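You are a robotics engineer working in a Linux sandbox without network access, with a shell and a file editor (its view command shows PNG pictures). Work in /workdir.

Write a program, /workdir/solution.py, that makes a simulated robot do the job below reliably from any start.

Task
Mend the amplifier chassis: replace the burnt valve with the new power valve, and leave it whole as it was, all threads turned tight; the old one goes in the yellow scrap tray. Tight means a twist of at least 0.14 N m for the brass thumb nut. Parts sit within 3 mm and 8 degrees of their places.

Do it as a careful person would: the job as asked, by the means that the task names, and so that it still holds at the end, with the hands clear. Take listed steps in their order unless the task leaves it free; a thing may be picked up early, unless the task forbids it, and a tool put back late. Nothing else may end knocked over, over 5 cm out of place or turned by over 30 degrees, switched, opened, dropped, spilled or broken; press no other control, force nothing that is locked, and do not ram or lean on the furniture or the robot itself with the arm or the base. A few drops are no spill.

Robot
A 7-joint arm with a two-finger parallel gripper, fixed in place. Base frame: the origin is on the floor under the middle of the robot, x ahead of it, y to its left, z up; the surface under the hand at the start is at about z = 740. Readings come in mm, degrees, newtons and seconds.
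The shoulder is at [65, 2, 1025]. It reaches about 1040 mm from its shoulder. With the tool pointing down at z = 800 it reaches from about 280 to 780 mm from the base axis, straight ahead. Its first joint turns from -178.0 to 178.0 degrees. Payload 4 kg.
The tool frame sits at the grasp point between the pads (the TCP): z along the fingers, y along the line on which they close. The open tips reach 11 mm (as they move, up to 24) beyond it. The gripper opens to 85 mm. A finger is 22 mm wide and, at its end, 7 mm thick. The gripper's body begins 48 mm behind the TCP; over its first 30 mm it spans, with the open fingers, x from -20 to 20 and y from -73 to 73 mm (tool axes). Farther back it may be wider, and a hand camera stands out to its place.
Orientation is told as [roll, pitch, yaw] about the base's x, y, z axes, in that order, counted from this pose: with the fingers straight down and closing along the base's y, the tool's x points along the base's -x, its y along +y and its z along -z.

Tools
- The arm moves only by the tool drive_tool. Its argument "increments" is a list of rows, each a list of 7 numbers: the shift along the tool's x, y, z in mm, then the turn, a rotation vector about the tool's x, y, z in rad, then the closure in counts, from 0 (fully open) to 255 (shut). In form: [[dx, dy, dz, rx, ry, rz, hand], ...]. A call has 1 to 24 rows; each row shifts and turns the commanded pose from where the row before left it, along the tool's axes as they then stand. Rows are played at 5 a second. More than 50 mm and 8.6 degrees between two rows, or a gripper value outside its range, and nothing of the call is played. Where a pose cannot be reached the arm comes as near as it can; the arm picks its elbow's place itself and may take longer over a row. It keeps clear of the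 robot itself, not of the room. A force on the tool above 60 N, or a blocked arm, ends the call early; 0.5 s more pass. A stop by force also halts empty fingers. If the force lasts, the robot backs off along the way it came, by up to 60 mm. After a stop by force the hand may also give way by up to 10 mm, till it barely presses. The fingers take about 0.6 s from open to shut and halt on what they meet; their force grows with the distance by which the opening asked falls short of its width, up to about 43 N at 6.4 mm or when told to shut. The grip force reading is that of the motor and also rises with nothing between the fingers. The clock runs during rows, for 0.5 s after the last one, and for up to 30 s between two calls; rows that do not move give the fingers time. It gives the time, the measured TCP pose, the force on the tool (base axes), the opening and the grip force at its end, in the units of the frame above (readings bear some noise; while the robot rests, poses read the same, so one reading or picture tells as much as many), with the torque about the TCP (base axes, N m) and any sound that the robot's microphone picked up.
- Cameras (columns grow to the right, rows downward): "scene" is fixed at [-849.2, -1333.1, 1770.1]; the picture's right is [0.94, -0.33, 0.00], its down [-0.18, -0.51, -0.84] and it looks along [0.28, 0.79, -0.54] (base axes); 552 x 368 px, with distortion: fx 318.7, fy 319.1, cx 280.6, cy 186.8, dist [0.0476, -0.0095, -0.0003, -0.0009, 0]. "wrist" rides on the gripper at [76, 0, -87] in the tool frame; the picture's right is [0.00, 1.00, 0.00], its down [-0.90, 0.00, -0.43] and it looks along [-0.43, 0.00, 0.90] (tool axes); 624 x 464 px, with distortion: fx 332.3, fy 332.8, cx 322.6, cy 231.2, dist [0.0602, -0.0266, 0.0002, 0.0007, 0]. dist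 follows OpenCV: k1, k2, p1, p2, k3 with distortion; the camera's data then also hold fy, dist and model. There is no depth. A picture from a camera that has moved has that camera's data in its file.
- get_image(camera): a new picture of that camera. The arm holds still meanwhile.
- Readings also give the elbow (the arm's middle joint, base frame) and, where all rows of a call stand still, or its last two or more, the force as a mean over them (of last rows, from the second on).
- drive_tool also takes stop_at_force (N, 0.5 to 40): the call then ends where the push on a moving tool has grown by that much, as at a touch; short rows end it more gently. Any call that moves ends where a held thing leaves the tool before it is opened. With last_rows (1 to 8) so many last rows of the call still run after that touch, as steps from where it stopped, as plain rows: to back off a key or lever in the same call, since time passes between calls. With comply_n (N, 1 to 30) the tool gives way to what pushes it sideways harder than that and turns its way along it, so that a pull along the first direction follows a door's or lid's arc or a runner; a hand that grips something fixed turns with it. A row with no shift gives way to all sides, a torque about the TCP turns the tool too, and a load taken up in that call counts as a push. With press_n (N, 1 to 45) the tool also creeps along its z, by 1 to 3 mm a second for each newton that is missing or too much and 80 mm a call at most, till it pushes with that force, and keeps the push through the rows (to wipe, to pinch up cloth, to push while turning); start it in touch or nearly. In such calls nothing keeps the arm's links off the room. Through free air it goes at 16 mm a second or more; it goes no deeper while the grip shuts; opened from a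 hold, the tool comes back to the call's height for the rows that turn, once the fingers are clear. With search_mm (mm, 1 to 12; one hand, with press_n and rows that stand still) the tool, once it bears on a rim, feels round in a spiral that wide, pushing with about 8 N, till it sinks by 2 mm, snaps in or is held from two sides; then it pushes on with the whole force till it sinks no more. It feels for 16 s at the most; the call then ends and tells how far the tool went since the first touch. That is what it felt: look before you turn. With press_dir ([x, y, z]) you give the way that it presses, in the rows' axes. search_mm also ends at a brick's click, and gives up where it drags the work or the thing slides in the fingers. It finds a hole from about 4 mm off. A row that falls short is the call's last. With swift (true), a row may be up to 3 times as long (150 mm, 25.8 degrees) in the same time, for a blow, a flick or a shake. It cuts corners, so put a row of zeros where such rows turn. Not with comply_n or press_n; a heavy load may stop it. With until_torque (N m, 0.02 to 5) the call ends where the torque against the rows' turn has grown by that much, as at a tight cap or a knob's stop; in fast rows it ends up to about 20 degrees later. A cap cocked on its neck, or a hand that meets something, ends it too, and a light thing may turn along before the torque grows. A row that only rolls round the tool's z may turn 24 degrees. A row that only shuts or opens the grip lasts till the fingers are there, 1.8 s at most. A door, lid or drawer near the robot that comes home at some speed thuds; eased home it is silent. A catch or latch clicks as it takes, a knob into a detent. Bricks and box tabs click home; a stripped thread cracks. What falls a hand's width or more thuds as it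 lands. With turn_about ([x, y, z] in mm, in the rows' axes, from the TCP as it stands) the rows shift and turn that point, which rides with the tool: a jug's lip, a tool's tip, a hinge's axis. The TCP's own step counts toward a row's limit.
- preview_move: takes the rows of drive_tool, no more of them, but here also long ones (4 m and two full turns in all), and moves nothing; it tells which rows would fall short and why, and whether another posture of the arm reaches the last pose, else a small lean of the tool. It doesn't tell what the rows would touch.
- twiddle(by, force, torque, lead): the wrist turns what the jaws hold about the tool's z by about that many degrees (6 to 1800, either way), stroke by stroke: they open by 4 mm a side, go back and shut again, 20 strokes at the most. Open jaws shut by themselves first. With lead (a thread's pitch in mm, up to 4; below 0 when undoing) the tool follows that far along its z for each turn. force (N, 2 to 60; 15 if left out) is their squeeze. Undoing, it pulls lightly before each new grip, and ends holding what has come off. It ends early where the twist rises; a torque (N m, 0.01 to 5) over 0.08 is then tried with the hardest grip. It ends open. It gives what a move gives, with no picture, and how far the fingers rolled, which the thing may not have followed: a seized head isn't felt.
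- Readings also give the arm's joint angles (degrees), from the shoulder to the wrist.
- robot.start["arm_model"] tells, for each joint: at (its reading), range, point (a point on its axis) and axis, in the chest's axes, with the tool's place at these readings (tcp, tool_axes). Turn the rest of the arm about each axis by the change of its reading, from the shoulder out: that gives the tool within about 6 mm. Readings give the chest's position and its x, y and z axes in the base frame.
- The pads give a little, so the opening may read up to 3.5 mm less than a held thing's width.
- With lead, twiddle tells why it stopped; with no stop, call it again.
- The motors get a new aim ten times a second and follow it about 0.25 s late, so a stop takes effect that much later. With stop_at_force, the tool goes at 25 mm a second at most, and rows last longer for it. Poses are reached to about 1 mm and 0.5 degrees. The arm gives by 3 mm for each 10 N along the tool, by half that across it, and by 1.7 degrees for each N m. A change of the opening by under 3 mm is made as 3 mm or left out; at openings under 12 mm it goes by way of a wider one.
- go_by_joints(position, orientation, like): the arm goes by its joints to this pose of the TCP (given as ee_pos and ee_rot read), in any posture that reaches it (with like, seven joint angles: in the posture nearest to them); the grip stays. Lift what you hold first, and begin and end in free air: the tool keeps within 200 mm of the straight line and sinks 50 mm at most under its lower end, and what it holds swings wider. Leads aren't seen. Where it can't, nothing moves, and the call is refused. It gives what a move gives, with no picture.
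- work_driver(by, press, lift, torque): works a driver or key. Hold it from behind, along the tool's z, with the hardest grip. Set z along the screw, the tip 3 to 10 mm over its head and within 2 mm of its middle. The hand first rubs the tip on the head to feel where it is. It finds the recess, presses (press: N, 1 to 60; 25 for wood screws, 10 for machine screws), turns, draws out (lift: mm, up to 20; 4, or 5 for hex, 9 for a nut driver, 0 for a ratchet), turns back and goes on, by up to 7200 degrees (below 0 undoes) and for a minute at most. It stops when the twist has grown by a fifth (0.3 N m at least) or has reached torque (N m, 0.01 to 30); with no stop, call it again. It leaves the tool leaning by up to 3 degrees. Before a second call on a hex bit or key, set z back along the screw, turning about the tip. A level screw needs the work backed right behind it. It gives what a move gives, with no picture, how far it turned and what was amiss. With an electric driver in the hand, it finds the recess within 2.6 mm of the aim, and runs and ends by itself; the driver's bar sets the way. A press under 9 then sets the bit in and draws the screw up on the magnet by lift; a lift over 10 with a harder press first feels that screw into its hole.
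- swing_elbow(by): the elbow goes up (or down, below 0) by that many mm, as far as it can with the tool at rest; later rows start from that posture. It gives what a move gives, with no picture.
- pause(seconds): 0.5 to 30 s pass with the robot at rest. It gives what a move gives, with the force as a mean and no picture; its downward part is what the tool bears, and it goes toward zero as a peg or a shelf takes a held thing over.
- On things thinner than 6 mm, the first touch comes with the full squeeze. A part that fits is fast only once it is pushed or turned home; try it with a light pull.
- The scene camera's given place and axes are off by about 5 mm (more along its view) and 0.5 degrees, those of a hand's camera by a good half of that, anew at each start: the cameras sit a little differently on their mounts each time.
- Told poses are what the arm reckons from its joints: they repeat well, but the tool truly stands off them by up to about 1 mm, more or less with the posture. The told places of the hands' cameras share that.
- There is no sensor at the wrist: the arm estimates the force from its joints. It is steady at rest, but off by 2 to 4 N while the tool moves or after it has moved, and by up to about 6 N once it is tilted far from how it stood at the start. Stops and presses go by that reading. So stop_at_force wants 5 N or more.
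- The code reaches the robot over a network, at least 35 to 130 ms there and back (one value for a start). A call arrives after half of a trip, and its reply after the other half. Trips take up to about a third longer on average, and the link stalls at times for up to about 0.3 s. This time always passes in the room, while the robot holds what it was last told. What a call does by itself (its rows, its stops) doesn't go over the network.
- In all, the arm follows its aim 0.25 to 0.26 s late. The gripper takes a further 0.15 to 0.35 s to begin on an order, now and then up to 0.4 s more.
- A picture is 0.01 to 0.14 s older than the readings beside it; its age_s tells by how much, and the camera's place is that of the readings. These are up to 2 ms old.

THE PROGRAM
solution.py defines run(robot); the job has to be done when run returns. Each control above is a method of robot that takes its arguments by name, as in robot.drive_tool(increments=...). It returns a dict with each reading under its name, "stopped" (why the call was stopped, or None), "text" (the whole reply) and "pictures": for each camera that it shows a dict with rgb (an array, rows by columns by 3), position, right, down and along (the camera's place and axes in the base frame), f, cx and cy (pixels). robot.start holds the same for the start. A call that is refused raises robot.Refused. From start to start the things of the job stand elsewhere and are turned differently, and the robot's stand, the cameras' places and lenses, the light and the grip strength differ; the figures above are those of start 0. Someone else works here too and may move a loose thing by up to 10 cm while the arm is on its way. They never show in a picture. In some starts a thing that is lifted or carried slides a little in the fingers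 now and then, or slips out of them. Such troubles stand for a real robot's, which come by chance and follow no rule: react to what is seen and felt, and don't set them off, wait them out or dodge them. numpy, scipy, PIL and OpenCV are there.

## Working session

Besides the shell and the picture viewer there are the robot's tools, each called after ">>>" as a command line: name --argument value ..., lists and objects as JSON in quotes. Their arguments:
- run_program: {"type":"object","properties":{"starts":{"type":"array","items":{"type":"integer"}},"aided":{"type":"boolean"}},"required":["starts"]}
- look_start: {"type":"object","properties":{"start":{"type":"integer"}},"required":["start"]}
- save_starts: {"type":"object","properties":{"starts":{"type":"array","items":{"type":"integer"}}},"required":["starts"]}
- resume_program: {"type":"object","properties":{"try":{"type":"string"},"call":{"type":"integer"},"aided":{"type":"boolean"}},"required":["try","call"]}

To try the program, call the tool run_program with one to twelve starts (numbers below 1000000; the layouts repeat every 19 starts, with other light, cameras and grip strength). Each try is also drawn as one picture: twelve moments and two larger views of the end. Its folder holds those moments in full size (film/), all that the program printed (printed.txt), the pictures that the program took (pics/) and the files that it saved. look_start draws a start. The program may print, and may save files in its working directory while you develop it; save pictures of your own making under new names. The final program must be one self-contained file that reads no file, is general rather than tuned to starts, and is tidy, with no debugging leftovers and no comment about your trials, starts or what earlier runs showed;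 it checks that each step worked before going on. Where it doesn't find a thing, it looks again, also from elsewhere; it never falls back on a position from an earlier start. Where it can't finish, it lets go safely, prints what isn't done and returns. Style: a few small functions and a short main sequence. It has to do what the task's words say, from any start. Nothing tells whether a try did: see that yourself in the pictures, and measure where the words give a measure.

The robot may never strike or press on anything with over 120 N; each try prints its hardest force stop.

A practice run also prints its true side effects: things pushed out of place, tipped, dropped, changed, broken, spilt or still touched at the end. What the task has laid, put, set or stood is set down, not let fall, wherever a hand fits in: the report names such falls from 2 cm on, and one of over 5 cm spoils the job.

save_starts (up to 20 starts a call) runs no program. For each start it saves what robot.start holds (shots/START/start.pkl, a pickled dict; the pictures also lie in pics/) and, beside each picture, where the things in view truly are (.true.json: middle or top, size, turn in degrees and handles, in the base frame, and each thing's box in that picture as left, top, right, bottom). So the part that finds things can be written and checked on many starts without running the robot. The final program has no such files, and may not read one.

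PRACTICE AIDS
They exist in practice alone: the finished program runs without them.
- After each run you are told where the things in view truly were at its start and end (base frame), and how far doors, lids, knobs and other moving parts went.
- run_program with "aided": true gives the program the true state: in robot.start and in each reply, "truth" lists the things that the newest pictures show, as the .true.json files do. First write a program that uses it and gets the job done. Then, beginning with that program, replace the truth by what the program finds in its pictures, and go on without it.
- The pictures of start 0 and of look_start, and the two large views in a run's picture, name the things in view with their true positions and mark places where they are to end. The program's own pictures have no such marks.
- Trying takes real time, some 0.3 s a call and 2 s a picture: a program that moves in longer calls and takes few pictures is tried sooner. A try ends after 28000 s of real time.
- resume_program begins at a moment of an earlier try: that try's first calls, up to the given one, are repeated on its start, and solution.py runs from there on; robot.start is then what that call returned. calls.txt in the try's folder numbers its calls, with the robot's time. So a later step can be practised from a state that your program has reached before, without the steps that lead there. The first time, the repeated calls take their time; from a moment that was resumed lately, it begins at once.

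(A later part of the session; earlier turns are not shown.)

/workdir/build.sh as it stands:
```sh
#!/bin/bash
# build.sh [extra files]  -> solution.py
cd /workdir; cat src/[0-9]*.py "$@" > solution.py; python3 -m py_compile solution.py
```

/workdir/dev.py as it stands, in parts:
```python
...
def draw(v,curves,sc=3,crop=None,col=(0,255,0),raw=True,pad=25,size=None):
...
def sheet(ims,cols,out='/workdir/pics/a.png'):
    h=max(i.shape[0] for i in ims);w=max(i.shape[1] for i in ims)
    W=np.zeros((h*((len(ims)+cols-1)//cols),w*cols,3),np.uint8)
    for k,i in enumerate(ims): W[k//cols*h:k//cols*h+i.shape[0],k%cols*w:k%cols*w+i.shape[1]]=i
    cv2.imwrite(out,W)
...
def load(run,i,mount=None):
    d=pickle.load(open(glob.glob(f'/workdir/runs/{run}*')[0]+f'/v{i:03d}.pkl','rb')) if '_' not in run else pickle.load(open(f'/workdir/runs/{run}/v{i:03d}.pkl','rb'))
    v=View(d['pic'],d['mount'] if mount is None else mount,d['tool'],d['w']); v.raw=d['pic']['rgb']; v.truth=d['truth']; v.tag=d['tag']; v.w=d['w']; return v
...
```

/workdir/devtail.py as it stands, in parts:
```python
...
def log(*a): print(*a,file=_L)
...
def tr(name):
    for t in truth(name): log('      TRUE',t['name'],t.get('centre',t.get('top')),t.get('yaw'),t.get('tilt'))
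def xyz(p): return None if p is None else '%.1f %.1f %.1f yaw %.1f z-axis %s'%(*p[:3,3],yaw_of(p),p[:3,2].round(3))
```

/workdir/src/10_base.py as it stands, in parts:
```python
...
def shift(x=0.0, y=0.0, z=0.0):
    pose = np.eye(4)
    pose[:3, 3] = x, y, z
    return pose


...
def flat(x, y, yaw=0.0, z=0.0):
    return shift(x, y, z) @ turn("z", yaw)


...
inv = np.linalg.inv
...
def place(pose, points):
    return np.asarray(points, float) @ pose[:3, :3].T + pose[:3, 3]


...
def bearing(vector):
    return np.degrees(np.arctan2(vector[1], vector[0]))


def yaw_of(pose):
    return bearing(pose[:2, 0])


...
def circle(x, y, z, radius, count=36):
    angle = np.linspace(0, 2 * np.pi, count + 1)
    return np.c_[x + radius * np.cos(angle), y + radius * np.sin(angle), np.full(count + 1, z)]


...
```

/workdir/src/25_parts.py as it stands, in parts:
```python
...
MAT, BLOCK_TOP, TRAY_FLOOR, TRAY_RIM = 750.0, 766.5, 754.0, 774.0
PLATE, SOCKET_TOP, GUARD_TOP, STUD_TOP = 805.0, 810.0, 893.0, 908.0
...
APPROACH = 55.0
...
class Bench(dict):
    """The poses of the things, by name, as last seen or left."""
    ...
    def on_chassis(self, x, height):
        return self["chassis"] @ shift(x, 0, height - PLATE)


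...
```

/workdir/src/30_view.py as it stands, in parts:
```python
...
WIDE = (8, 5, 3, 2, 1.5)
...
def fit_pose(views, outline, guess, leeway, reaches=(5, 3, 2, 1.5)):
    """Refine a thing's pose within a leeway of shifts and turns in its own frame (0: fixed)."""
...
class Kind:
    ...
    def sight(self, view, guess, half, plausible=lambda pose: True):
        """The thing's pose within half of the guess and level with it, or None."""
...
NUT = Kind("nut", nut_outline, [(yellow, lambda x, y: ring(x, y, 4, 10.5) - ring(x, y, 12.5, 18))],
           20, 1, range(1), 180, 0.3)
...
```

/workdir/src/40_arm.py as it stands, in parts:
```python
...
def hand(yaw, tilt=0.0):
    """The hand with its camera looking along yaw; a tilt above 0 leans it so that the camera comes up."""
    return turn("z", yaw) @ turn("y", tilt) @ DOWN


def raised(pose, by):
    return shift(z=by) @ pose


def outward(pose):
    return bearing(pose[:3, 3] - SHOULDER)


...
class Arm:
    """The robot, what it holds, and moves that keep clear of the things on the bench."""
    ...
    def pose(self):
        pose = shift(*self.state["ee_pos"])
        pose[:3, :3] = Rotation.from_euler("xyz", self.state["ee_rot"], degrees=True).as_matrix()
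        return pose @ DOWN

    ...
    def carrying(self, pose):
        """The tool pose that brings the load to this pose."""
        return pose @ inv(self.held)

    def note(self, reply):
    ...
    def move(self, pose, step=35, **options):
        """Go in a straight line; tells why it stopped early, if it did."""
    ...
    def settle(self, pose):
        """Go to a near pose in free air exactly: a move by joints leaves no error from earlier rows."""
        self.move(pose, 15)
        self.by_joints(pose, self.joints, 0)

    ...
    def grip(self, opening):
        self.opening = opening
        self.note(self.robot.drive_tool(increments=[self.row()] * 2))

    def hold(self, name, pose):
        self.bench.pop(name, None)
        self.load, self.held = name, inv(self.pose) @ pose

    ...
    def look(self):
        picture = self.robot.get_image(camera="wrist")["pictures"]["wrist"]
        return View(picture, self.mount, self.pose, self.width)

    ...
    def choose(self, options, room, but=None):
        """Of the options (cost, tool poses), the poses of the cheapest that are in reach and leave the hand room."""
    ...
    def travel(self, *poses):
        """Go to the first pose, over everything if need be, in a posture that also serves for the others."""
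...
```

```bash
cd /workdir && cut -c1-230 runs/013_start0/log.txt | sed -e 's/ q \[[^]]*\]//' | head -170; cat runs/013_start0/printed.txt | tail
```

```text
    t730 grip [378.3, -85.7, 905.9] [-0.8, -15.6, -49.2] F [0.6, -0.3, -1.3] Tz -0.23 w 61.6 
    t733 move<travel<view_of [389.1, -150.4, 983.1] [0.2, 35.4, -105.0] F [1.6, 0.0, -1.9] Tz 0.0 w 61.6 
  [look 0] view_of
      TRUE amplifier chassis [425.0, -92.0, 829.0] -125.0 0
    t736 move<travel<view_of [468.1, -334.0, 889.5] [-0.2, 35.4, -134.8] F [-0.7, 0.7, -1.5] Tz -0.19 w 61.6 
  [look 1] view_of
guard 530.9 -270.6 767.0 yaw -100.3 z-axis [0. 0. 1.]
      TRUE red valve guard [530.0, -271.0, 759.0] -100.0 0
    t738 move<travel [531.4, -269.9, 830.2] [0.0, 0.2, -100.2] F [0.8, 0.5, 0.3] Tz -0.01 w 61.6 
  [look 2] 
pre 530.4 -270.8 767.0 yaw -100.3 z-axis [0. 0. 1.] 0.81
    t740 move<settle [531.4, -270.1, 830.2] [0.0, 0.2, -100.2] F [1.0, 1.2, 0.1] Tz 0.0 w 61.6 
    t740 by_joints<settle [530.3, -270.8, 830.0] [0.0, 0.2, -100.2] F [1.4, 1.0, 0.0] Tz -0.03 w 61.6 
    t742 move [530.6, -271.0, 774.3] [0.0, 0.3, -100.2] F [1.0, 0.9, -1.0] Tz -0.05 w 61.6 
    t744 grip [530.4, -270.9, 774.5] [-0.2, 0.3, -100.2] F [0.2, 2.2, -0.9] Tz -0.1 w 46.1 
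    t745 move [530.1, -270.5, 814.6] [-0.1, 0.2, -100.2] F [0.9, 1.1, -2.8] Tz -0.15 w 46.1 
  [look 3] inh
  inhand -0.2 0.7 0.6 yaw -0.1 z-axis [0.01 0.   1.  ] 0.92
  carried 530.9 -270.4 807.7 yaw -100.4 z-axis [-0. -0.  1.]
      TRUE red valve guard [530.0, -270.0, 799.0] -100.0 0
    t747 move<travel [529.8, -270.1, 956.6] [-0.2, 0.3, -100.2] F [0.9, 0.2, -4.0] Tz -0.12 w 46.1 
    t749 move<travel [406.9, -78.5, 960.0] [0.0, 0.1, -124.5] F [1.3, 0.3, -2.6] Tz -0.08 w 46.1 
  [look 4] inh
  inhand -0.5 -0.4 0.0 yaw 0.1 z-axis [-0. -0.  1.] 0.92
  carried 407.6 -78.1 953.1 yaw -124.6 z-axis [-0.  0.  1.]
      TRUE red valve guard [407.0, -78.0, 944.0] -125.0 0
TEST 0 0 0
    t750 move<settle [407.4, -79.7, 921.2] [-0.1, 0.0, -124.5] F [0.4, 0.4, -2.2] Tz 0.03 w 46.1 
    t751 by_joints<settle [407.5, -79.7, 921.7] [-0.1, 0.1, -124.5] F [0.3, 0.3, -2.1] Tz 0.04 w 46.1 
  hover -0.2 -0.2 -0.2 yaw 0.2 z-axis [-0. -0.  1.]
  [look 5] inh
  inhand 0.1 0.6 -0.1 yaw -0.0 z-axis [0.   0.01 1.  ] 0.93
  carried 408.6 -79.7 914.7 yaw -124.6 z-axis [ 0.01 -0.    1.  ]
      TRUE red valve guard [408.0, -80.0, 906.0] -125.0 0
    t755 move [407.4, -79.4, 900.4] [0.3, 0.3, -124.6] F [-0.3, 0.2, -0.2] Tz 0.02 w 46.1 stopped in row 13: the force on the tool changed by as much as was asked; the commanded pose now lies on the
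  touch -0.3 0.2 0.4 yaw 0.0 z-axis [ 0. -0.  1.]
    t757 move [407.5, -79.6, 926.2] [0.4, 0.2, -124.6] F [1.5, -0.6, -2.7] Tz -0.15 w 46.1 
  [look 6] inh
  inhand -0.1 -0.1 0.3 yaw 0.0 z-axis [-0.  0.  1.] 0.88
  carried 408.7 -79.5 919.6 yaw -124.7 z-axis [0. 0. 1.]
      TRUE red valve guard [408.0, -80.0, 911.0] -125.0 0
TEST 1 0 0
    t758 move<settle [406.3, -80.4, 921.3] [0.3, 0.2, -124.6] F [1.3, 0.5, -1.9] Tz 0.01 w 46.1 
    t759 by_joints<settle [406.5, -80.5, 921.7] [0.3, 0.2, -124.6] F [1.2, 0.4, -2.0] Tz 0.01 w 46.1 
  hover 0.1 -0.0 0.1 yaw 0.0 z-axis [-0.  0.  1.]
    t762 move [406.8, -80.3, 900.7] [0.3, 0.2, -124.5] F [0.7, -0.4, -1.1] Tz 0.05 w 46.1 stopped in row 13: the force on the tool changed by as much as was asked; the commanded pose now lies on the
  touch 0.7 0.1 1.1 yaw 0.1 z-axis [-0.  0.  1.]
    t764 move [406.5, -80.0, 926.9] [0.4, 0.2, -124.5] F [0.0, 1.3, -3.2] Tz -0.1 w 46.1 
  [look 7] inh
  inhand 0.3 -0.3 -0.3 yaw -0.0 z-axis [ 0. -0.  1.] 0.89
  carried 407.3 -80.0 920.0 yaw -124.6 z-axis [-0.  0.  1.]
      TRUE red valve guard [407.0, -80.0, 911.0] -125.0 0
TEST -1 0 0
    t766 move<settle [407.6, -78.9, 921.4] [0.3, 0.2, -124.5] F [0.6, 1.2, -2.2] Tz -0.02 w 46.1 
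    t766 by_joints<settle [407.8, -78.9, 922.1] [0.4, 0.2, -124.5] F [0.5, 1.2, -2.1] Tz -0.04 w 46.1 
  hover 0.3 -0.2 0.2 yaw 0.1 z-axis [-0. -0.  1.]
    t769 move [407.5, -78.8, 904.7] [0.3, 0.2, -124.5] F [-0.1, -0.2, -1.8] Tz -0.11 w 46.1 stopped in row 11: the force on the tool changed by as much as was asked; the commanded pose now lies on t
  touch -0.6 -0.5 4.8 yaw 0.1 z-axis [-0. -0.  1.]
    t777 press [406.2, -79.8, 900.1] [0.2, 0.3, -125.2] F [1.0, 0.4, 2.5] Tz 0.05 w 46.1 the tool went since the first touch: [-1.6, -0.8, 0.0] | stopped in row 8: it sank and bears again, or is hel
  searched 1.0 -1.0 0.2 yaw -0.6 z-axis [0. 0. 1.]
    t779 move [405.5, -79.9, 925.6] [0.2, 0.2, -125.2] F [0.8, 0.0, -2.8] Tz -0.07 w 46.1 
  [look 8] inh
  inhand -0.0 0.2 0.5 yaw 0.1 z-axis [-0.  0.  1.] 0.89
  carried 406.5 -80.0 919.1 yaw -125.2 z-axis [0. 0. 1.]
      TRUE red valve guard [405.0, -80.0, 910.0] -125.0 0
TEST 0 1 0
    t780 move<settle [407.5, -80.4, 920.6] [0.3, 0.2, -124.8] F [-0.9, 0.4, -2.1] Tz 0.03 w 46.1 
    t781 by_joints<settle [408.0, -80.2, 920.9] [0.3, 0.2, -124.7] F [0.0, 0.0, -1.8] Tz 0.04 w 46.1 
  hover 0.2 -0.0 -0.6 yaw 0.0 z-axis [-0. -0.  1.]
    t784 move [407.6, -79.2, 900.4] [0.3, 0.2, -124.8] F [-0.1, 0.9, -3.3] Tz -0.04 w 46.1 stopped in row 13: the force on the tool changed by as much as was asked; the commanded pose now lies on th
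  touch -0.4 0.1 0.9 yaw -0.1 z-axis [-0. -0.  1.]
    t786 move [408.7, -80.0, 926.7] [0.3, 0.2, -124.7] F [-0.3, -0.9, -2.8] Tz -0.09 w 46.1 
  [look 9] inh
  inhand -0.1 -0.2 -0.4 yaw -0.1 z-axis [0. 0. 1.] 0.94
  carried 409.5 -79.8 919.8 yaw -124.8 z-axis [ 0. -0.  1.]
      TRUE red valve guard [409.0, -80.0, 911.0] -125.0 0
TEST 0 -1 0
    t788 move<settle [407.1, -79.6, 921.4] [0.2, 0.2, -124.8] F [0.1, 0.2, -2.2] Tz -0.02 w 46.1 
    t788 by_joints<settle [407.1, -79.6, 921.7] [0.3, 0.2, -124.7] F [0.2, 0.2, -2.1] Tz -0.01 w 46.1 
  hover 0.2 0.7 -0.2 yaw -0.1 z-axis [-0.  0.  1.]
    t792 move [406.9, -79.0, 900.2] [0.3, 0.3, -124.8] F [1.6, -0.6, -0.8] Tz 0.02 w 46.1 stopped in row 13: the force on the tool changed by as much as was asked; the commanded pose now lies on the
  touch -0.2 -0.9 0.3 yaw -0.2 z-axis [0. 0. 1.]
    t794 move [406.3, -78.8, 926.6] [0.3, 0.2, -124.7] F [0.9, 1.0, -2.7] Tz -0.1 w 46.1 
  [look 10] inh
  inhand 0.2 0.1 0.3 yaw 0.0 z-axis [-0. -0.  1.] 0.86
  carried 407.1 -78.9 920.0 yaw -124.8 z-axis [0. 0. 1.]
      TRUE red valve guard [406.0, -79.0, 911.0] -125.0 0
TEST 2 0 0
    t795 move<settle [405.8, -81.2, 922.1] [0.3, 0.2, -124.8] F [0.3, -0.3, -2.4] Tz -0.08 w 46.1 
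    t796 by_joints<settle [406.2, -81.1, 921.9] [0.3, 0.2, -124.8] F [1.0, -0.7, -2.6] Tz -0.05 w 46.1 
  hover 0.1 -0.1 0.3 yaw -0.1 z-axis [-0. -0.  1.]
    t797 move [406.2, -81.2, 917.5] [0.2, 0.2, -124.7] F [0.8, -0.3, -2.0] Tz 0.06 w 46.1 stopped in row 4: the force on the tool changed by as much as was asked; the commanded pose now lies on the 
  touch 2.2 -0.1 17.9 yaw -0.0 z-axis [-0.  0.  1.]
    t806 press [405.8, -79.9, 900.1] [1.2, 0.5, -124.0] F [1.6, 0.2, -2.5] Tz -0.05 w 46.1 the tool went since the first touch: [-0.8, 0.5, 0.1] | stopped in row 8: it sank and bears again, or is hel
  searched 1.3 -1.0 0.5 yaw 0.7 z-axis [ 0.   -0.02  1.  ]
    t808 move [406.1, -79.8, 925.7] [1.2, 0.5, -124.0] F [0.2, -0.3, -3.1] Tz -0.21 w 46.1 
  [look 11] inh
  inhand -0.5 -0.3 -0.1 yaw -0.0 z-axis [-0. -0.  1.] 0.89
  carried 407.1 -79.3 919.0 yaw -124.1 z-axis [-0.01  0.01  1.  ]
      TRUE red valve guard [406.0, -80.0, 910.0] -124.0 1
TEST 0 -2 0
    t809 move<settle [406.8, -78.6, 921.0] [0.2, 0.2, -124.5] F [1.1, -0.7, -2.6] Tz -0.07 w 46.1 
    t810 by_joints<settle [405.4, -78.1, 921.3] [0.2, 0.2, -124.5] F [1.5, -0.9, -2.4] Tz -0.03 w 46.1 
  hover -0.4 -0.8 -0.4 yaw 0.1 z-axis [-0.01  0.    1.  ]
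    t814 move [406.5, -78.7, 900.2] [0.3, 0.4, -124.6] F [0.3, 0.0, -1.2] Tz -0.04 w 46.1 stopped in row 13: the force on the tool changed by as much as was asked; the commanded pose now lies on the 
  touch -0.6 -1.5 0.5 yaw 0.0 z-axis [-0. -0.  1.]
    t816 move [405.5, -79.0, 926.1] [0.3, 0.4, -124.5] F [0.6, 1.6, -2.8] Tz -0.07 w 46.1 
  [look 12] inh
  inhand 0.6 0.5 0.2 yaw -0.0 z-axis [0. 0. 1.] 0.92
  carried 406.5 -79.3 919.6 yaw -124.6 z-axis [0. 0. 1.]
      TRUE red valve guard [406.0, -79.0, 911.0] -125.0 0
TEST 0 0 1
    t817 move<settle [406.8, -80.0, 921.3] [0.3, 0.4, -123.6] F [-0.8, 1.1, 0.1] Tz -0.04 w 46.1 
    t818 by_joints<settle [406.8, -79.8, 921.5] [0.3, 0.4, -123.5] F [-0.9, 1.1, 0.2] Tz -0.04 w 46.1 
  hover 0.7 -0.1 -0.0 yaw 0.1 z-axis [-0.  0.  1.]
    t821 move [406.9, -78.9, 899.8] [0.3, 0.4, -123.9] F [-0.2, 0.3, 0.4] Tz -0.28 w 46.1 stopped in row 13: the force on the tool changed by as much as was asked; the commanded pose now lies on the 
  touch -0.0 -0.6 0.3 yaw 0.7 z-axis [-0.  0.  1.]
    t824 move [407.7, -78.9, 925.3] [0.4, 0.4, -123.5] F [1.2, 0.4, -2.5] Tz -0.04 w 46.1 
  [look 13] inh
  inhand -0.2 -0.4 -0.2 yaw -0.0 z-axis [ 0. -0.  1.] 0.88
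  carried 408.4 -78.7 918.6 yaw -123.7 z-axis [-0.  0.  1.]
      TRUE red valve guard [408.0, -79.0, 910.0] -124.0 0
    t825 move<settle [408.1, -79.5, 920.9] [0.4, 0.4, -124.3] F [1.1, 0.5, -1.7] Tz 0.0 w 46.1 
    t826 by_joints<settle [408.1, -80.0, 921.4] [0.4, 0.4, -124.3] F [0.7, 0.5, -2.1] Tz -0.04 w 46.1 
    t829 move [407.4, -79.7, 900.0] [0.4, 0.4, -124.4] F [0.7, 0.1, 0.4] Tz 0.04 w 46.1 stopped in row 13: the force on the tool changed by as much as was asked; the commanded pose now lies on the ro
  touch 0.1 -0.1 0.3 yaw 0.2 z-axis [-0. -0.  1.]
    t830 grip<release [407.4, -79.7, 900.0] [0.4, 0.4, -124.4] F [1.1, 0.7, -1.2] Tz 0.02 w 56.4 
    t832 move<release [407.0, -80.1, 954.9] [0.4, 0.4, -124.4] F [1.0, 0.5, -1.6] Tz -0.13 w 56.4 
  [look 14] 
      TRUE red valve guard [407.0, -80.0, 885.0] -124.0 0
      TRUE amplifier chassis [425.0, -92.0, 829.0] -125.0 0
```

```bash
cd /workdir && tail -32 runs/012_start0/log.txt | cut -c1-250 | sed -e 's/ q \[[^]]*\]//'; python3 - <<'EOF'
from dev import *
for i in (0,4,14):
    v=load('013_start0',i)
    for t in v.truth:
        if 'valve' in t['name'] or 'chassis' in t['name']: print(i,t['name'],t['centre'],t['yaw'],t['tilt'],t.get('foot_top_z'))
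v=load('013_start0',0)
ch=flat(408.3,-79.5,-124.75,PLATE)
cs=[circle(*place(ch,(x,0,0))[:2],z,r,16) for x in(-70,70) for z,r in ((908,2.85),(891,5))]
sheet([draw(v,cs,2,(0,0,624,464)),],1)
EOF
```

```text
    t682 move<settle [387.4, -99.1, 884.4] [0.1, -15.8, -43.3] F [-0.2, -0.5, -0.6] Tz -0.02 w 27.2 stops so far: 1, the hardest at 60 N
    t683 by_joints<settle [386.5, -98.6, 884.0] [0.1, -15.8, -43.4] F [0.0, -1.0, 0.2] Tz 0.01 w 27.2 stops so far: 1, the hardest at 60 N
  hover -0.4 -0.3 1.0 yaw -0.2 z-axis [-0. -0.  1.]
    t694 press [388.1, -95.3, 879.4] [-2.0, -20.0, -45.1] F [0.6, -1.5, 2.8] Tz -0.1 w 27.2 the tool went since the first touch: [1.3, 3.1, -4.0] | stops so far: 1, the hardest at 60 N | stopped in row 8: it sank and b
  searched -1.1 -0.2 13.8 yaw 1.4 z-axis [-0.05 -0.07  1.  ]
    t696 press [387.6, -94.6, 878.4] [-2.2, -20.7, -45.4] F [-4.4, 0.3, 24.5] Tz -0.31 w 27.2 stops so far: 1, the hardest at 60 N
  end -1.1 -0.4 12.9 yaw 1.0 z-axis [-0.06 -0.08  0.99]
    t698 move [386.9, -98.3, 886.5] [0.1, -16.1, -43.1] F [0.9, -1.0, -1.8] Tz -0.1 w 27.2 stops so far: 1, the hardest at 60 N
TEST 0 0 8 4
    t698 move<settle [387.3, -101.0, 884.6] [0.0, -15.7, -39.4] F [-3.1, 5.1, 5.6] Tz -0.25 w 27.2 stops so far: 1, the hardest at 60 N
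    t699 by_joints<settle [388.2, -101.4, 884.6] [0.0, -15.7, -39.5] F [-2.6, 1.1, 4.1] Tz -0.2 w 27.2 stops so far: 1, the hardest at 60 N
  hover 0.7 -0.6 1.6 yaw -0.3 z-axis [-0.  0.  1.]
    t711 press [388.3, -92.2, 883.3] [0.1, -15.7, -35.1] F [-1.2, -0.2, 7.1] Tz -0.06 w 27.2 the tool went since the first touch: [0.3, 9.1, -1.3] | stops so far: 1, the hardest at 60 N
  searched -7.2 -5.7 17.3 yaw 12.1 z-axis [-0.  0.  1.]
    t713 press [389.5, -92.1, 882.9] [0.1, -16.0, -35.2] F [-3.8, -1.7, 24.5] Tz 0.02 w 27.2 stops so far: 1, the hardest at 60 N
  end -7.9 -4.4 16.9 yaw 12.0 z-axis [-0.   -0.01  1.  ]
    t715 move [389.2, -100.6, 885.8] [0.2, -15.6, -39.5] F [0.8, -0.5, -1.3] Tz 0.0 w 26.7 stops so far: 1, the hardest at 60 N
  [look 1] inhand
  inhand change 0.2 -1.3 -4.4 yaw 2.7 z-axis [0.01 0.02 1.  ] 0.84
      TRUE power valve [423.0, -56.0, 841.0] -125.0 0
      TRUE power valve [391.0, -102.0, 857.0] -115.0 1
    t716 move<settle [389.8, -100.4, 887.3] [0.1, -17.3, -49.7] F [0.7, 0.0, -1.9] Tz -0.15 w 26.7 stops so far: 1, the hardest at 60 N
    t717 by_joints<settle [389.7, -100.1, 887.0] [-0.1, -17.0, -50.0] F [0.8, 0.0, -2.6] Tz -0.14 w 26.7 stops so far: 1, the hardest at 60 N
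    t721 press [389.7, -99.6, 869.5] [-0.5, -16.7, -49.5] F [0.1, -1.3, 2.4] Tz -0.05 w 26.7 the tool went since the first touch: [0.4, 0.0, -9.1] | heard: snap | stops so far: 1, the hardest at 60 N | stopped in row 
  end 0.0 -0.7 -0.9 yaw 0.3 z-axis [-0.01  0.01  1.  ]
    t723 press [389.6, -99.3, 868.9] [-0.6, -16.8, -49.5] F [-4.8, -2.3, 24.3] Tz 0.06 w 26.7 stops so far: 1, the hardest at 60 N
  end -0.1 -0.9 -1.5 yaw 0.2 z-axis [-0.01  0.01  1.  ]
    t725 grip<release [389.4, -99.5, 869.7] [-0.5, -16.8, -49.5] F [-0.3, -0.5, -1.0] Tz -0.05 w 36.8 stops so far: 1, the hardest at 60 N
    t726 move<release [379.4, -86.7, 912.5] [-0.5, -16.8, -49.5] F [0.5, -0.2, -1.4] Tz -0.12 w 36.8 stops so far: 1, the hardest at 60 N
  [look 2] 
      TRUE power valve [423.0, -56.0, 841.0] -125.0 0
      TRUE power valve [391.0, -101.0, 841.0] -125.0 1
0 amplifier chassis [425.0, -92.0, 829.0] -125.0 0 [750.0, 908.0]
0 red valve guard [530.0, -271.0, 759.0] -100.0 0 [750.0, 767.0]
0 power valve [423.0, -56.0, 841.0] -125.0 1 [796.0, 887.0]
0 power valve [389.0, -100.0, 842.0] -125.0 4 [796.0, 888.0]
0 burnt valve [381.0, -428.0, 769.0] 137.0 92 [749.0, 790.0]
4 amplifier chassis [425.0, -92.0, 829.0] -125.0 0 [750.0, 908.0]
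4 red valve guard [407.0, -78.0, 944.0] -125.0 0 [935.0, 953.0]
4 power valve [423.0, -56.0, 841.0] -125.0 1 [796.0, 887.0]
4 power valve [389.0, -100.0, 842.0] -125.0 4 [796.0, 888.0]
4 burnt valve [381.0, -428.0, 769.0] 137.0 92 [749.0, 790.0]
14 amplifier chassis [425.0, -92.0, 829.0] -125.0 0 [750.0, 908.0]
14 red valve guard [407.0, -80.0, 885.0] -124.0 0 [876.0, 893.0]
14 power valve [423.0, -56.0, 841.0] -125.0 1 [796.0, 886.0]
14 power valve [389.0, -101.0, 842.0] -125.0 3 [796.0, 888.0]
14 burnt valve [381.0, -428.0, 769.0] 137.0 92 [749.0, 790.0]
```

View /workdir/pics/a.png

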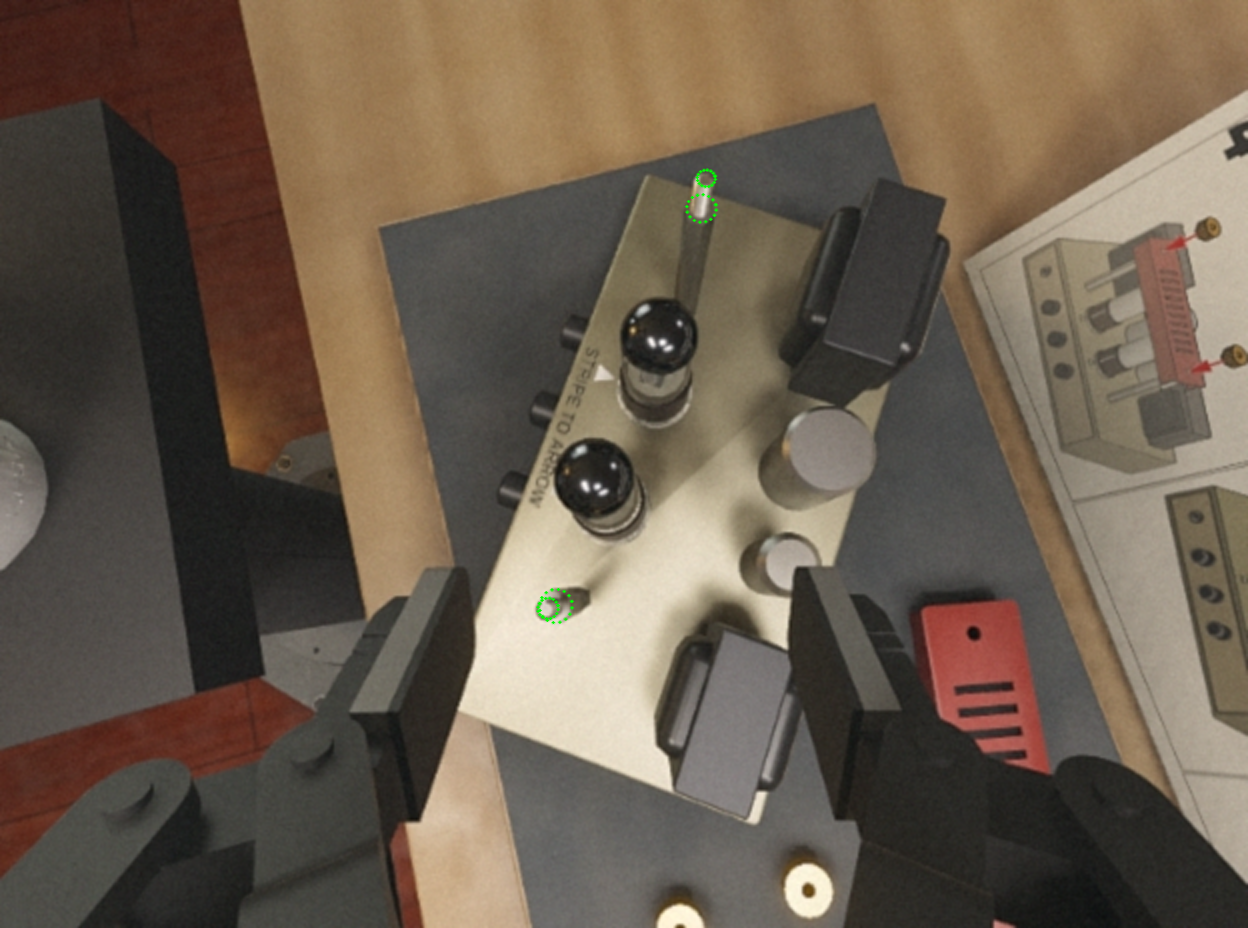

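```bash
cd /workdir && tail -1 runs/013_start0/calls.txt && cat > x5.py <<'EOF'
def run(robot):
    bench=Bench(); arm=Arm(robot,bench)
    arm.mount=np.array([2.35,-4.21,-2.18,-0.16,0.14,0.22])
    bench['board']=flat(450,-210,-90,MAT)
    bench['chassis']=flat(408.3,-79.5,-124.75,PLATE); bench['guard']=bench.on_chassis(0,GUARD_TOP)
    bench['block']=flat(511,-415.5,-100,BLOCK_TOP)
    bench['left nut']=flat(371,-290,0,763); bench['right nut']=flat(432,-289,0,763)
    for name,x,tests in (('left nut',-70,((0,0),(1,0),(-1,0),(0,1),(0,-1),(2,0),(0,2))),('right nut',70,())):
        arm.grip(35)
        n=bench[name]
        G=lambda p,yaw: shift(*p[:3,3])@shift(z=13)@hand(yaw)
        poses=arm.choose([(0,[raised(G(n,y),APPROACH),G(n,y)]) for y in range(0,360,15)],3,name); yaw=bearing(-poses[0][:2,0])
        arm.travel(*poses)
        n=NUT.sight(arm.look(),n,20); log('nut',xyz(n)); tr('nut')
        arm.settle(raised(G(n,yaw),25)); arm.move(G(n,yaw),8); arm.grip(0); arm.hold(name,n)
        arm.move(raised(arm.aim,40),10)
        def inh():
            v=arm.look(); p,q=fit_pose([v],nut_outline,arm.carried,(3,1,0,0,0,0),WIDE); log('  inhand',xyz(inv(arm.carried)@p),round(q,2)); log('  carried',xyz(p)); tr('nut'); arm.hold(name,p); return v
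        inh()
        seat=bench.on_chassis(x,906); yaw=outward(seat)-90
        seat=flat(*seat[:2,3],yaw+yaw_of(arm.carried)-bearing(-arm.pose[:2,0]),906)
        arm.travel(arm.carrying(raised(seat,45)),arm.carrying(seat)); v=inh()
        s,q=fit_pose([v],lambda e:[circle(0,0,0,2.85,16)],raised(seat,2),(2,2,0,0,0,0),(3,2,1.5)); log('stud',xyz(s),q,xyz(seat))
        g,q=fit_pose([v],guard_outline,bench['guard'],(3,3,0,0,0,2),WIDE); log('guard',xyz(g@shift(x)),q)
        for dx,dy in tests:
            log('TEST',dx,dy)
            t=seat@flat(dx,dy)
            arm.settle(arm.carrying(raised(t,19))); log('  hover',xyz(inv(raised(t,19))@arm.carried))
            arm.move(arm.carrying(raised(t,3)),2,stop_at_force=5); log('  touch',xyz(inv(seat)@arm.carried)); arm.look(); tr('nut')
            arm.move(raised(arm.pose,14),3)
        inh()
        arm.settle(arm.carrying(raised(seat,19)))
        arm.move(arm.carrying(raised(seat,3)),2,stop_at_force=5); log('  touch',xyz(inv(seat)@arm.carried))
        arm.load=None
        for k in range(5):
            r=robot.twiddle(by=1800,lead=1,force=25,torque=0.25); arm.note(r); log(r['text']); arm.look(); tr('nut')
            if r['stopped']: break
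        arm.opening=35; arm.move(raised(arm.pose,55)); bench[name]=seat
    arm.look(); tr('nut'); tr('guard'); tr('chassis')
EOF
./build.sh devtail.py x5.py
```

```text
267 831.7 s get_image
```

>>> resume_program --try "013_start0" --call 267 --aided true

```text
start 0: the program crashed; ended at 833 s after 1 calls; force stops 0; side effects: none; picture: runs/014_start0/film.png
truly, at the start (base frame, mm): amplifier chassis middle [426.0, -92.0, 829.0], turned -125.0 degrees; red valve guard middle [408.0, -80.0, 885.0], turned -125.0 degrees; power valve middle [424.0, -57.0, 841.0], turned -125.0 degrees; power valve middle [510.0, -415.0, 798.0], turned -90.0 degrees; brass thumb nut middle [447.0, -22.0, 900.0], turned -125.0 degrees; brass thumb nut middle [368.0, -137.0, 900.0], turned -125.0 degrees; burnt valve middle [392.0, -103.0, 841.0], turned -125.0 degrees; yellow scrap tray inside top [375.0, -432.0, 754.0], turned -90.0 degrees; amplifier board middle [450.0, -210.0, 753.0], turned -90.0 degrees
truly, at the end (base frame, mm): amplifier chassis middle [425.0, -92.0, 829.0], turned -125.0 degrees; red valve guard middle [407.0, -80.0, 885.0], turned -124.0 degrees; power valve middle [423.0, -56.0, 841.0], turned -125.0 degrees; power valve middle [389.0, -101.0, 842.0], turned -125.0 degrees; brass thumb nut middle [432.0, -289.0, 756.0], turned 78.0 degrees; burnt valve middle [381.0, -428.0, 769.0], turned 137.0 degrees; yellow scrap tray inside top [375.0, -432.0, 754.0], turned -90.0 degrees; amplifier board middle [450.0, -210.0, 753.0], turned -90.0 degrees; amplifier leaflet middle [714.0, -222.0, 873.0], turned -90.0 degrees; yellow scrap tray middle [375.0, -432.0, 762.0], turned -90.0 degrees
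truly, parts that move: brown carton right bottom flap turns from 90 (shut) to 0 (open) degrees: 1 at the start, 1 to 1 on the way, 1 at the end; brown carton left bottom flap turns from 90 (shut) to 0 (open) degrees: -1.1 at the start, -1.1 to -1.1 on the way, -1.1 at the end
Traceback (most recent call last):
  File "solution.py", line 809, in run
    poses=arm.choose([(0,[raised(G(n,y),APPROACH),G(n,y)]) for y in range(0,360,15)],3,name); yaw=bearing(-poses[0][:2,0])
                                                                                                           ~~~~~^^^
TypeError: 'NoneType' object is not subscriptable
```

```bash
cd /workdir && cut -c1-330 runs/014_start0/log.txt | sed -e 's/ q \[[^]]*\]//' -e 's/| stops so far[^|]*//' | grep -v 'settle\|^time_s\|^ee_\|^chest\|^elbow\|^joint\|^grip\|^contact' | head -190; cat runs/014_start0/printed.txt | tail
```

```text
    t833 grip [407.0, -80.1, 954.9] [0.4, 0.4, -124.4] F [1.1, 0.6, -1.4] Tz -0.15 w 35.1 
Traceback (most recent call last):
  File "solution.py", line 809, in run
    poses=arm.choose([(0,[raised(G(n,y),APPROACH),G(n,y)]) for y in range(0,360,15)],3,name); yaw=bearing(-poses[0][:2,0])
                                                                                                           ~~~~~^^^
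TypeError: 'NoneType' object is not subscriptable
```

```bash
cd /workdir && sed -i 's/for y in range(0,360,15)\],3,name)/for y in range(0,360,15)],1.5,name)/' x5.py && ./build.sh devtail.py x5.py
```

```text
(no output)
```

>>> resume_program --try "013_start0" --call 267 --aided true

```text
start 0: the program ran to its end; ended at 1299 s after 86 calls; force stops 0; side effects: none; picture: runs/015_start0/film.png
truly, at the start (base frame, mm): amplifier chassis middle [426.0, -92.0, 829.0], turned -125.0 degrees; red valve guard middle [408.0, -80.0, 885.0], turned -125.0 degrees; power valve middle [424.0, -57.0, 841.0], turned -125.0 degrees; power valve middle [510.0, -415.0, 798.0], turned -90.0 degrees; brass thumb nut middle [447.0, -22.0, 900.0], turned -125.0 degrees; brass thumb nut middle [368.0, -137.0, 900.0], turned -125.0 degrees; burnt valve middle [392.0, -103.0, 841.0], turned -125.0 degrees; yellow scrap tray inside top [375.0, -432.0, 754.0], turned -90.0 degrees; amplifier board middle [450.0, -210.0, 753.0], turned -90.0 degrees
truly, at the end (base frame, mm): amplifier chassis middle [425.0, -92.0, 829.0], turned -125.0 degrees; red valve guard middle [407.0, -80.0, 885.0], turned -125.0 degrees; power valve middle [422.0, -56.0, 841.0], turned -125.0 degrees; power valve middle [389.0, -101.0, 842.0], turned -125.0 degrees; brass thumb nut middle [367.0, -137.0, 900.0], turned 151.0 degrees; burnt valve middle [381.0, -428.0, 769.0], turned 137.0 degrees; yellow scrap tray inside top [375.0, -432.0, 754.0], turned -90.0 degrees; amplifier board middle [450.0, -210.0, 753.0], turned -90.0 degrees; yellow scrap tray middle [375.0, -432.0, 762.0], turned -90.0 degrees; amplifier leaflet middle [714.0, -222.0, 873.0], turned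 -90.0 degrees
truly, parts that move: brown carton right bottom flap turns from 90 (shut) to 0 (open) degrees: 1 at the start, 1 to 1 on the way, 1 at the end; brown carton left bottom flap turns from 90 (shut) to 0 (open) degrees: -1.1 at the start, -1.1 to -1.1 on the way, -1.1 at the end
```

```bash
cd /workdir && cut -c1-330 runs/015_start0/log.txt | sed -e 's/ q \[[^]]*\]//' -e 's/| stops so far[^|]*//' | grep -v 'settle\|^time_s\|^ee_\|^chest\|^elbow\|^joint\|^grip\|^contact' | head -190; cat runs/015_start0/printed.txt | tail
```

```text
    t833 grip [406.9, -79.9, 954.8] [0.4, 0.4, -124.4] F [1.1, 0.6, -1.4] Tz -0.15 w 35.1 
    t835 move<travel [370.2, -290.2, 955.8] [-0.3, 0.0, 179.8] F [2.2, 0.3, -0.8] Tz -0.05 w 35.1 
    t836 move<travel [370.3, -289.7, 830.7] [-0.2, 0.0, -180.0] F [1.2, -0.5, -0.2] Tz -0.02 w 35.1 
  [look 0] 
nut 372.0 -289.7 763.0 yaw 0.0 z-axis [0. 0. 1.]
      TRUE brass thumb nut [432.0, -289.0, 756.0] 78.0 0
      TRUE brass thumb nut [371.0, -290.0, 756.0] -128.0 0
    t840 move [371.7, -290.0, 776.1] [-0.1, 0.0, -179.9] F [0.7, 1.6, -0.9] Tz -0.02 w 35.1 
    t841 grip [371.7, -289.9, 775.7] [-0.1, 0.1, -180.0] F [0.2, 1.6, -0.7] Tz 0.01 w 21.6 
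    t843 move [371.8, -288.9, 816.8] [-0.1, 0.1, -179.9] F [1.6, -0.8, -1.6] Tz -0.09 w 21.6 
  [look 1] inh
  inhand 0.3 -0.2 0.0 yaw 0.0 z-axis [ 0. -0.  1.] 0.89
  carried 372.4 -288.9 804.1 yaw 0.1 z-axis [-0. -0.  1.]
      TRUE brass thumb nut [432.0, -289.0, 756.0] 78.0 0
      TRUE brass thumb nut [371.0, -289.0, 798.0] -128.0 1
    t845 move<travel [372.1, -288.6, 959.0] [-0.1, 0.1, -179.9] F [0.6, 0.2, -1.1] Tz -0.01 w 21.6 
    t848 move<travel [447.9, -22.4, 963.2] [-0.1, 0.4, -93.4] F [0.7, 0.0, -0.9] Tz -0.12 w 21.6 
  [look 2] inh
  inhand -1.1 -0.7 0.0 yaw -0.0 z-axis [-0. -0.  1.] 1.0
  carried 448.6 -22.9 950.5 yaw 86.6 z-axis [-0.   -0.01  1.  ]
      TRUE brass thumb nut [432.0, -289.0, 756.0] 78.0 0
      TRUE brass thumb nut [448.0, -23.0, 944.0] -41.0 1
stud 448.2 -21.4 908.0 yaw 86.8 z-axis [0. 0. 1.] 0.75 448.2 -22.0 906.0 yaw 86.8 z-axis [0. 0. 1.]
guard 446.8 -20.4 893.0 yaw -124.3 z-axis [0. 0. 1.] 0.525
TEST 0 0
  hover -0.3 -0.2 0.2 yaw -0.1 z-axis [-0.  0.  1.]
    t852 move [446.7, -21.0, 924.9] [-0.2, 0.3, -93.3] F [0.6, -0.2, -1.0] Tz 0.01 w 21.6 stopped in row 9: the force on the tool changed by as much as was asked; the commanded pose now lies on the row's line, as far along as the tool got
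  touch 0.4 0.9 6.2 yaw -0.1 z-axis [-0. -0.  1.]
  [look 3] 
      TRUE brass thumb nut [446.0, -22.0, 906.0] -40.0 0
    t854 move [447.8, -21.3, 938.8] [0.0, 0.2, -93.3] F [0.7, 0.0, -2.0] Tz -0.11 w 21.6 
TEST 1 0
  hover 0.1 -0.7 -0.0 yaw -0.1 z-axis [-0.  0.  1.]
    t858 move [446.8, -21.0, 925.0] [-0.3, 0.2, -93.3] F [1.6, 0.5, 1.3] Tz -0.01 w 21.6 stopped in row 9: the force on the tool changed by as much as was asked; the commanded pose now lies on the row's line, as far along as the tool got
  touch 0.4 0.8 6.3 yaw -0.1 z-axis [-0. -0.  1.]
  [look 4] 
      TRUE brass thumb nut [446.0, -22.0, 906.0] -40.0 0
    t860 move [448.2, -20.3, 939.0] [0.0, 0.2, -93.3] F [0.5, 0.8, -1.9] Tz -0.03 w 21.6 
TEST -1 0
  hover -0.3 0.3 -0.2 yaw -0.1 z-axis [-0.  0.  1.]
    t864 move [446.8, -21.2, 924.8] [-0.3, 0.3, -93.3] F [-1.8, 1.3, 1.7] Tz 0.08 w 21.6 stopped in row 9: the force on the tool changed by as much as was asked; the commanded pose now lies on the row's line, as far along as the tool got
  touch 0.3 0.8 6.1 yaw -0.1 z-axis [-0. -0.  1.]
  [look 5] 
      TRUE brass thumb nut [432.0, -289.0, 756.0] 78.0 0
      TRUE brass thumb nut [447.0, -22.0, 906.0] -40.0 0
    t865 move [448.0, -22.7, 938.7] [0.0, 0.2, -93.3] F [0.8, 1.1, -1.5] Tz -0.03 w 21.6 
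TEST 0 1
  hover 0.2 0.0 0.2 yaw -0.1 z-axis [-0.  0.  1.]
    t869 move [446.9, -21.1, 924.7] [-0.1, 0.3, -93.3] F [1.5, 0.6, -0.9] Tz 0.07 w 21.6 stopped in row 9: the force on the tool changed by as much as was asked; the commanded pose now lies on the row's line, as far along as the tool got
  touch 0.4 0.6 6.0 yaw -0.1 z-axis [-0.  0.  1.]
  [look 6] 
      TRUE brass thumb nut [432.0, -289.0, 756.0] 78.0 0
      TRUE brass thumb nut [447.0, -22.0, 906.0] -40.0 0
    t871 move [446.7, -21.2, 938.5] [-0.1, 0.2, -93.3] F [1.6, 0.5, -1.6] Tz -0.15 w 21.6 
TEST 0 -1
  hover -0.1 0.3 -0.7 yaw -0.1 z-axis [-0.  0.  1.]
    t874 move [447.7, -21.6, 933.1] [-0.1, 0.2, -93.3] F [0.1, 1.0, -0.8] Tz 0.02 w 21.6 stopped in row 4: the force on the tool changed by as much as was asked; the commanded pose now lies on the row's line, as far along as the tool got
  touch -0.1 -0.2 14.4 yaw -0.1 z-axis [-0.  0.  1.]
  [look 7] 
      TRUE brass thumb nut [432.0, -289.0, 756.0] 78.0 0
      TRUE brass thumb nut [448.0, -22.0, 914.0] -39.0 0
    t875 move [448.2, -21.8, 947.2] [0.0, 0.2, -93.3] F [0.7, 0.8, -2.0] Tz -0.17 w 21.6 
TEST 2 0
  hover 0.8 0.3 0.0 yaw -0.1 z-axis [-0.  0.  1.]
    t878 move [447.2, -19.3, 933.1] [-0.1, 0.2, -93.3] F [-0.1, 0.4, -1.2] Tz 0.03 w 21.6 stopped in row 4: the force on the tool changed by as much as was asked; the commanded pose now lies on the row's line, as far along as the tool got
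  touch 2.2 0.4 14.4 yaw -0.1 z-axis [-0.  0.  1.]
  [look 8] 
      TRUE brass thumb nut [432.0, -289.0, 756.0] 78.0 0
      TRUE brass thumb nut [447.0, -20.0, 914.0] -39.0 0
    t880 move [447.7, -19.9, 946.9] [0.0, 0.2, -93.3] F [0.7, 0.1, -0.5] Tz -0.1 w 21.6 
TEST 0 2
  hover 0.4 -0.4 0.0 yaw -0.1 z-axis [-0.  0.  1.]
    t884 move [446.5, -21.0, 924.8] [0.0, 0.2, -93.3] F [1.7, 0.0, -0.6] Tz 0.08 w 21.6 stopped in row 8: the force on the tool changed by as much as was asked; the commanded pose now lies on the row's line, as far along as the tool got
  touch 0.4 1.0 6.1 yaw -0.1 z-axis [-0.  0.  1.]
  [look 9] 
      TRUE brass thumb nut [446.0, -22.0, 906.0] -39.0 0
    t886 move [445.4, -21.4, 938.8] [0.0, 0.2, -93.3] F [0.9, 0.5, -2.2] Tz -0.15 w 21.6 
  [look 10] inh
  inhand -0.5 -0.0 0.0 yaw -0.0 z-axis [ 0. -0.  1.] 1.0
  carried 446.1 -22.4 926.1 yaw 86.7 z-axis [-0. -0.  1.]
      TRUE brass thumb nut [432.0, -289.0, 756.0] 78.0 0
      TRUE brass thumb nut [445.0, -22.0, 920.0] -39.0 0
    t889 move [447.0, -21.0, 932.1] [-0.1, 0.2, -93.3] F [0.2, 0.6, -2.0] Tz -0.12 w 21.6 stopped in row 6: the force on the tool changed by as much as was asked; the commanded pose now lies on the row's line, as far along as the tool got
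  touch -0.1 0.5 13.4 yaw -0.1 z-axis [-0.  0.  1.]
    t956  [446.4, -22.2, 929.8] [0.2, -0.4, -43.5] F [0.3, 0.4, -0.7] Tz -0.06 w 32.3 fingers rolled: 1030.0 | strokes: 6
mean force: [0.21, 0.54, -0.79]
torque: [-0.11, 0.05, -0.06]
fingers rolled: 1030.0
strokes: 6
  [look 11] 
      TRUE brass thumb nut [446.0, -22.0, 904.0] 11.0 0
    t1017  [446.1, -21.1, 928.1] [-0.4, -0.5, -53.4] F [1.1, -0.6, -0.5] Tz 0.0 w 32.1 heard: snap | fingers rolled: 730.0 | strokes: 5
mean force: [1.05, -0.59, -0.62]
torque: [-0.04, 0.11, 0.0]
heard: snap
fingers rolled: 730.0
strokes: 5
  [look 12] 
      TRUE brass thumb nut [446.0, -22.0, 902.0] 5.0 0
    t1076  [446.3, -21.6, 926.6] [0.0, 0.1, -53.4] F [0.0, 0.6, -1.0] Tz 0.02 w 32.3 fingers rolled: 720.0 | strokes: 5
mean force: [-0.09, 0.72, -1.0]
torque: [-0.17, -0.04, 0.02]
fingers rolled: 720.0
strokes: 5
  [look 13] 
      TRUE brass thumb nut [446.0, -22.0, 900.0] 14.0 0
    t1097  [446.4, -22.0, 927.1] [0.2, 0.2, 96.6] F [0.2, 0.5, -1.3] Tz -0.09 w 31.2 fingers rolled: 21.0 | strokes: 2 | stopped: the twist at the wrist rose to the torque asked for
mean force: [0.28, 0.61, -1.32]
torque: [-0.33, 0.02, -0.09]
fingers rolled: 21.0
strokes: 2
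stopped: the twist at the wrist rose to the torque asked for
  [look 14] 
      TRUE brass thumb nut [446.0, -22.0, 900.0] -16.0 0
    t1099 move [446.3, -22.1, 982.5] [0.2, 0.2, 96.6] F [0.1, 0.5, -1.8] Tz -0.01 w 35.1 
    t1100 grip [446.2, -22.1, 982.3] [0.2, 0.2, 96.6] F [0.1, 0.4, -1.8] Tz -0.03 w 35.1 
    t1102 move<travel [431.8, -288.9, 956.0] [0.1, -0.4, 150.2] F [0.2, -0.4, -0.6] Tz -0.03 w 35.1 
    t1103 move<travel [431.2, -289.3, 831.3] [0.1, -0.1, 150.0] F [-0.7, -0.3, 0.5] Tz -0.01 w 35.1 
  [look 15] 
nut 432.1 -289.3 763.0 yaw 0.0 z-axis [0. 0. 1.]
      TRUE brass thumb nut [432.0, -289.0, 756.0] 78.0 0
    t1107 move [431.3, -289.1, 775.7] [0.1, -0.1, 150.0] F [0.7, 0.1, -0.1] Tz 0.07 w 35.1 
    t1108 grip [432.3, -289.3, 775.8] [0.1, 0.0, 150.0] F [0.5, -0.1, -0.8] Tz 0.09 w 20.4 
    t1110 move [431.9, -288.9, 816.0] [0.1, -0.1, 150.0] F [-0.2, 1.5, -1.5] Tz -0.08 w 20.4 
  [look 16] inh
  inhand 1.3 0.1 0.0 yaw -0.0 z-axis [-0.  0.  1.] 0.89
  carried 433.0 -288.8 803.2 yaw 0.0 z-axis [ 0. -0.  1.]
      TRUE brass thumb nut [431.0, -289.0, 797.0] 82.0 0
    t1111 move<travel [431.7, -288.4, 959.4] [0.1, 0.0, 150.0] F [0.8, 0.8, -2.2] Tz -0.04 w 20.4 
    t1114 move<travel [368.5, -138.3, 963.9] [0.0, 0.2, -113.8] F [1.4, 0.0, -1.7] Tz 0.02 w 20.4 
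  [look 17] inh
  inhand -1.1 -0.4 0.0 yaw -0.0 z-axis [-0.  0.  1.] 0.88
  carried 368.8 -138.2 951.1 yaw 96.2 z-axis [ 0. -0.  1.]
      TRUE brass thumb nut [369.0, -139.0, 945.0] 178.0 0
stud 368.3 -136.0 908.0 yaw 96.0 z-axis [0. 0. 1.] 0.6875 368.4 -137.0 906.0 yaw 96.0 z-axis [0. 0. 1.]
guard 368.3 -137.0 893.0 yaw -124.4 z-axis [0. 0. 1.] 0.9253731343283582
  [look 18] inh
  inhand -0.4 -0.1 0.0 yaw -0.0 z-axis [-0.  0.  1.] 0.94
  carried 368.9 -138.6 951.1 yaw 96.2 z-axis [ 0. -0.  1.]
      TRUE brass thumb nut [368.0, -139.0, 945.0] 178.0 0
    t1119 move [367.0, -136.7, 925.6] [0.0, 0.2, -113.8] F [0.3, 0.9, 0.8] Tz 0.04 w 20.4 stopped in row 8: the force on the tool changed by as much as was asked; the commanded pose now lies on the row's line, as far along as the tool got
  touch 0.2 1.0 6.8 yaw 0.2 z-axis [-0.  0.  1.]
    t1186  [366.9, -136.6, 922.6] [0.1, 0.4, -63.7] F [0.7, 0.5, -0.6] Tz 0.08 w 31.2 fingers rolled: 1030.0 | strokes: 6
mean force: [0.67, 0.49, -0.63]
torque: [-0.19, 0.19, 0.08]
fingers rolled: 1030.0
strokes: 6
  [look 19] 
      TRUE brass thumb nut [367.0, -137.0, 903.0] -131.0 0
    t1245  [366.7, -137.2, 920.1] [0.2, 0.1, -83.5] F [-0.6, 0.2, 0.2] Tz -0.01 w 31.2 fingers rolled: 740.0 | strokes: 5
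mean force: [-0.56, 0.32, -0.06]
torque: [-0.2, 0.03, -0.01]
fingers rolled: 740.0
strokes: 5
  [look 20] 
      TRUE brass thumb nut [367.0, -137.0, 901.0] -151.0 0
      TRUE brass thumb nut [446.0, -22.0, 900.0] -16.0 0
    t1297  [366.8, -136.5, 917.9] [-0.2, -0.8, 84.0] F [-0.3, -1.0, -0.1] Tz 0.06 w 31.2 fingers rolled: 412.0 | strokes: 5 | stopped: the twist at the wrist rose to the torque asked for
mean force: [-0.27, -1.01, -0.24]
torque: [0.07, -0.08, 0.06]
fingers rolled: 412.0
strokes: 5
stopped: the twist at the wrist rose to the torque asked for
  [look 21] 
      TRUE brass thumb nut [367.0, -137.0, 900.0] 151.0 0
    t1299 move [366.6, -136.7, 973.1] [-0.2, -0.8, 84.0] F [0.0, 0.5, -1.2] Tz -0.06 w 35.1 
  [look 22] 
      TRUE brass thumb nut [367.0, -137.0, 900.0] 151.0 0
      TRUE red valve guard [407.0, -80.0, 885.0] -125.0 0
      TRUE amplifier chassis [425.0, -92.0, 829.0] -125.0 0
```

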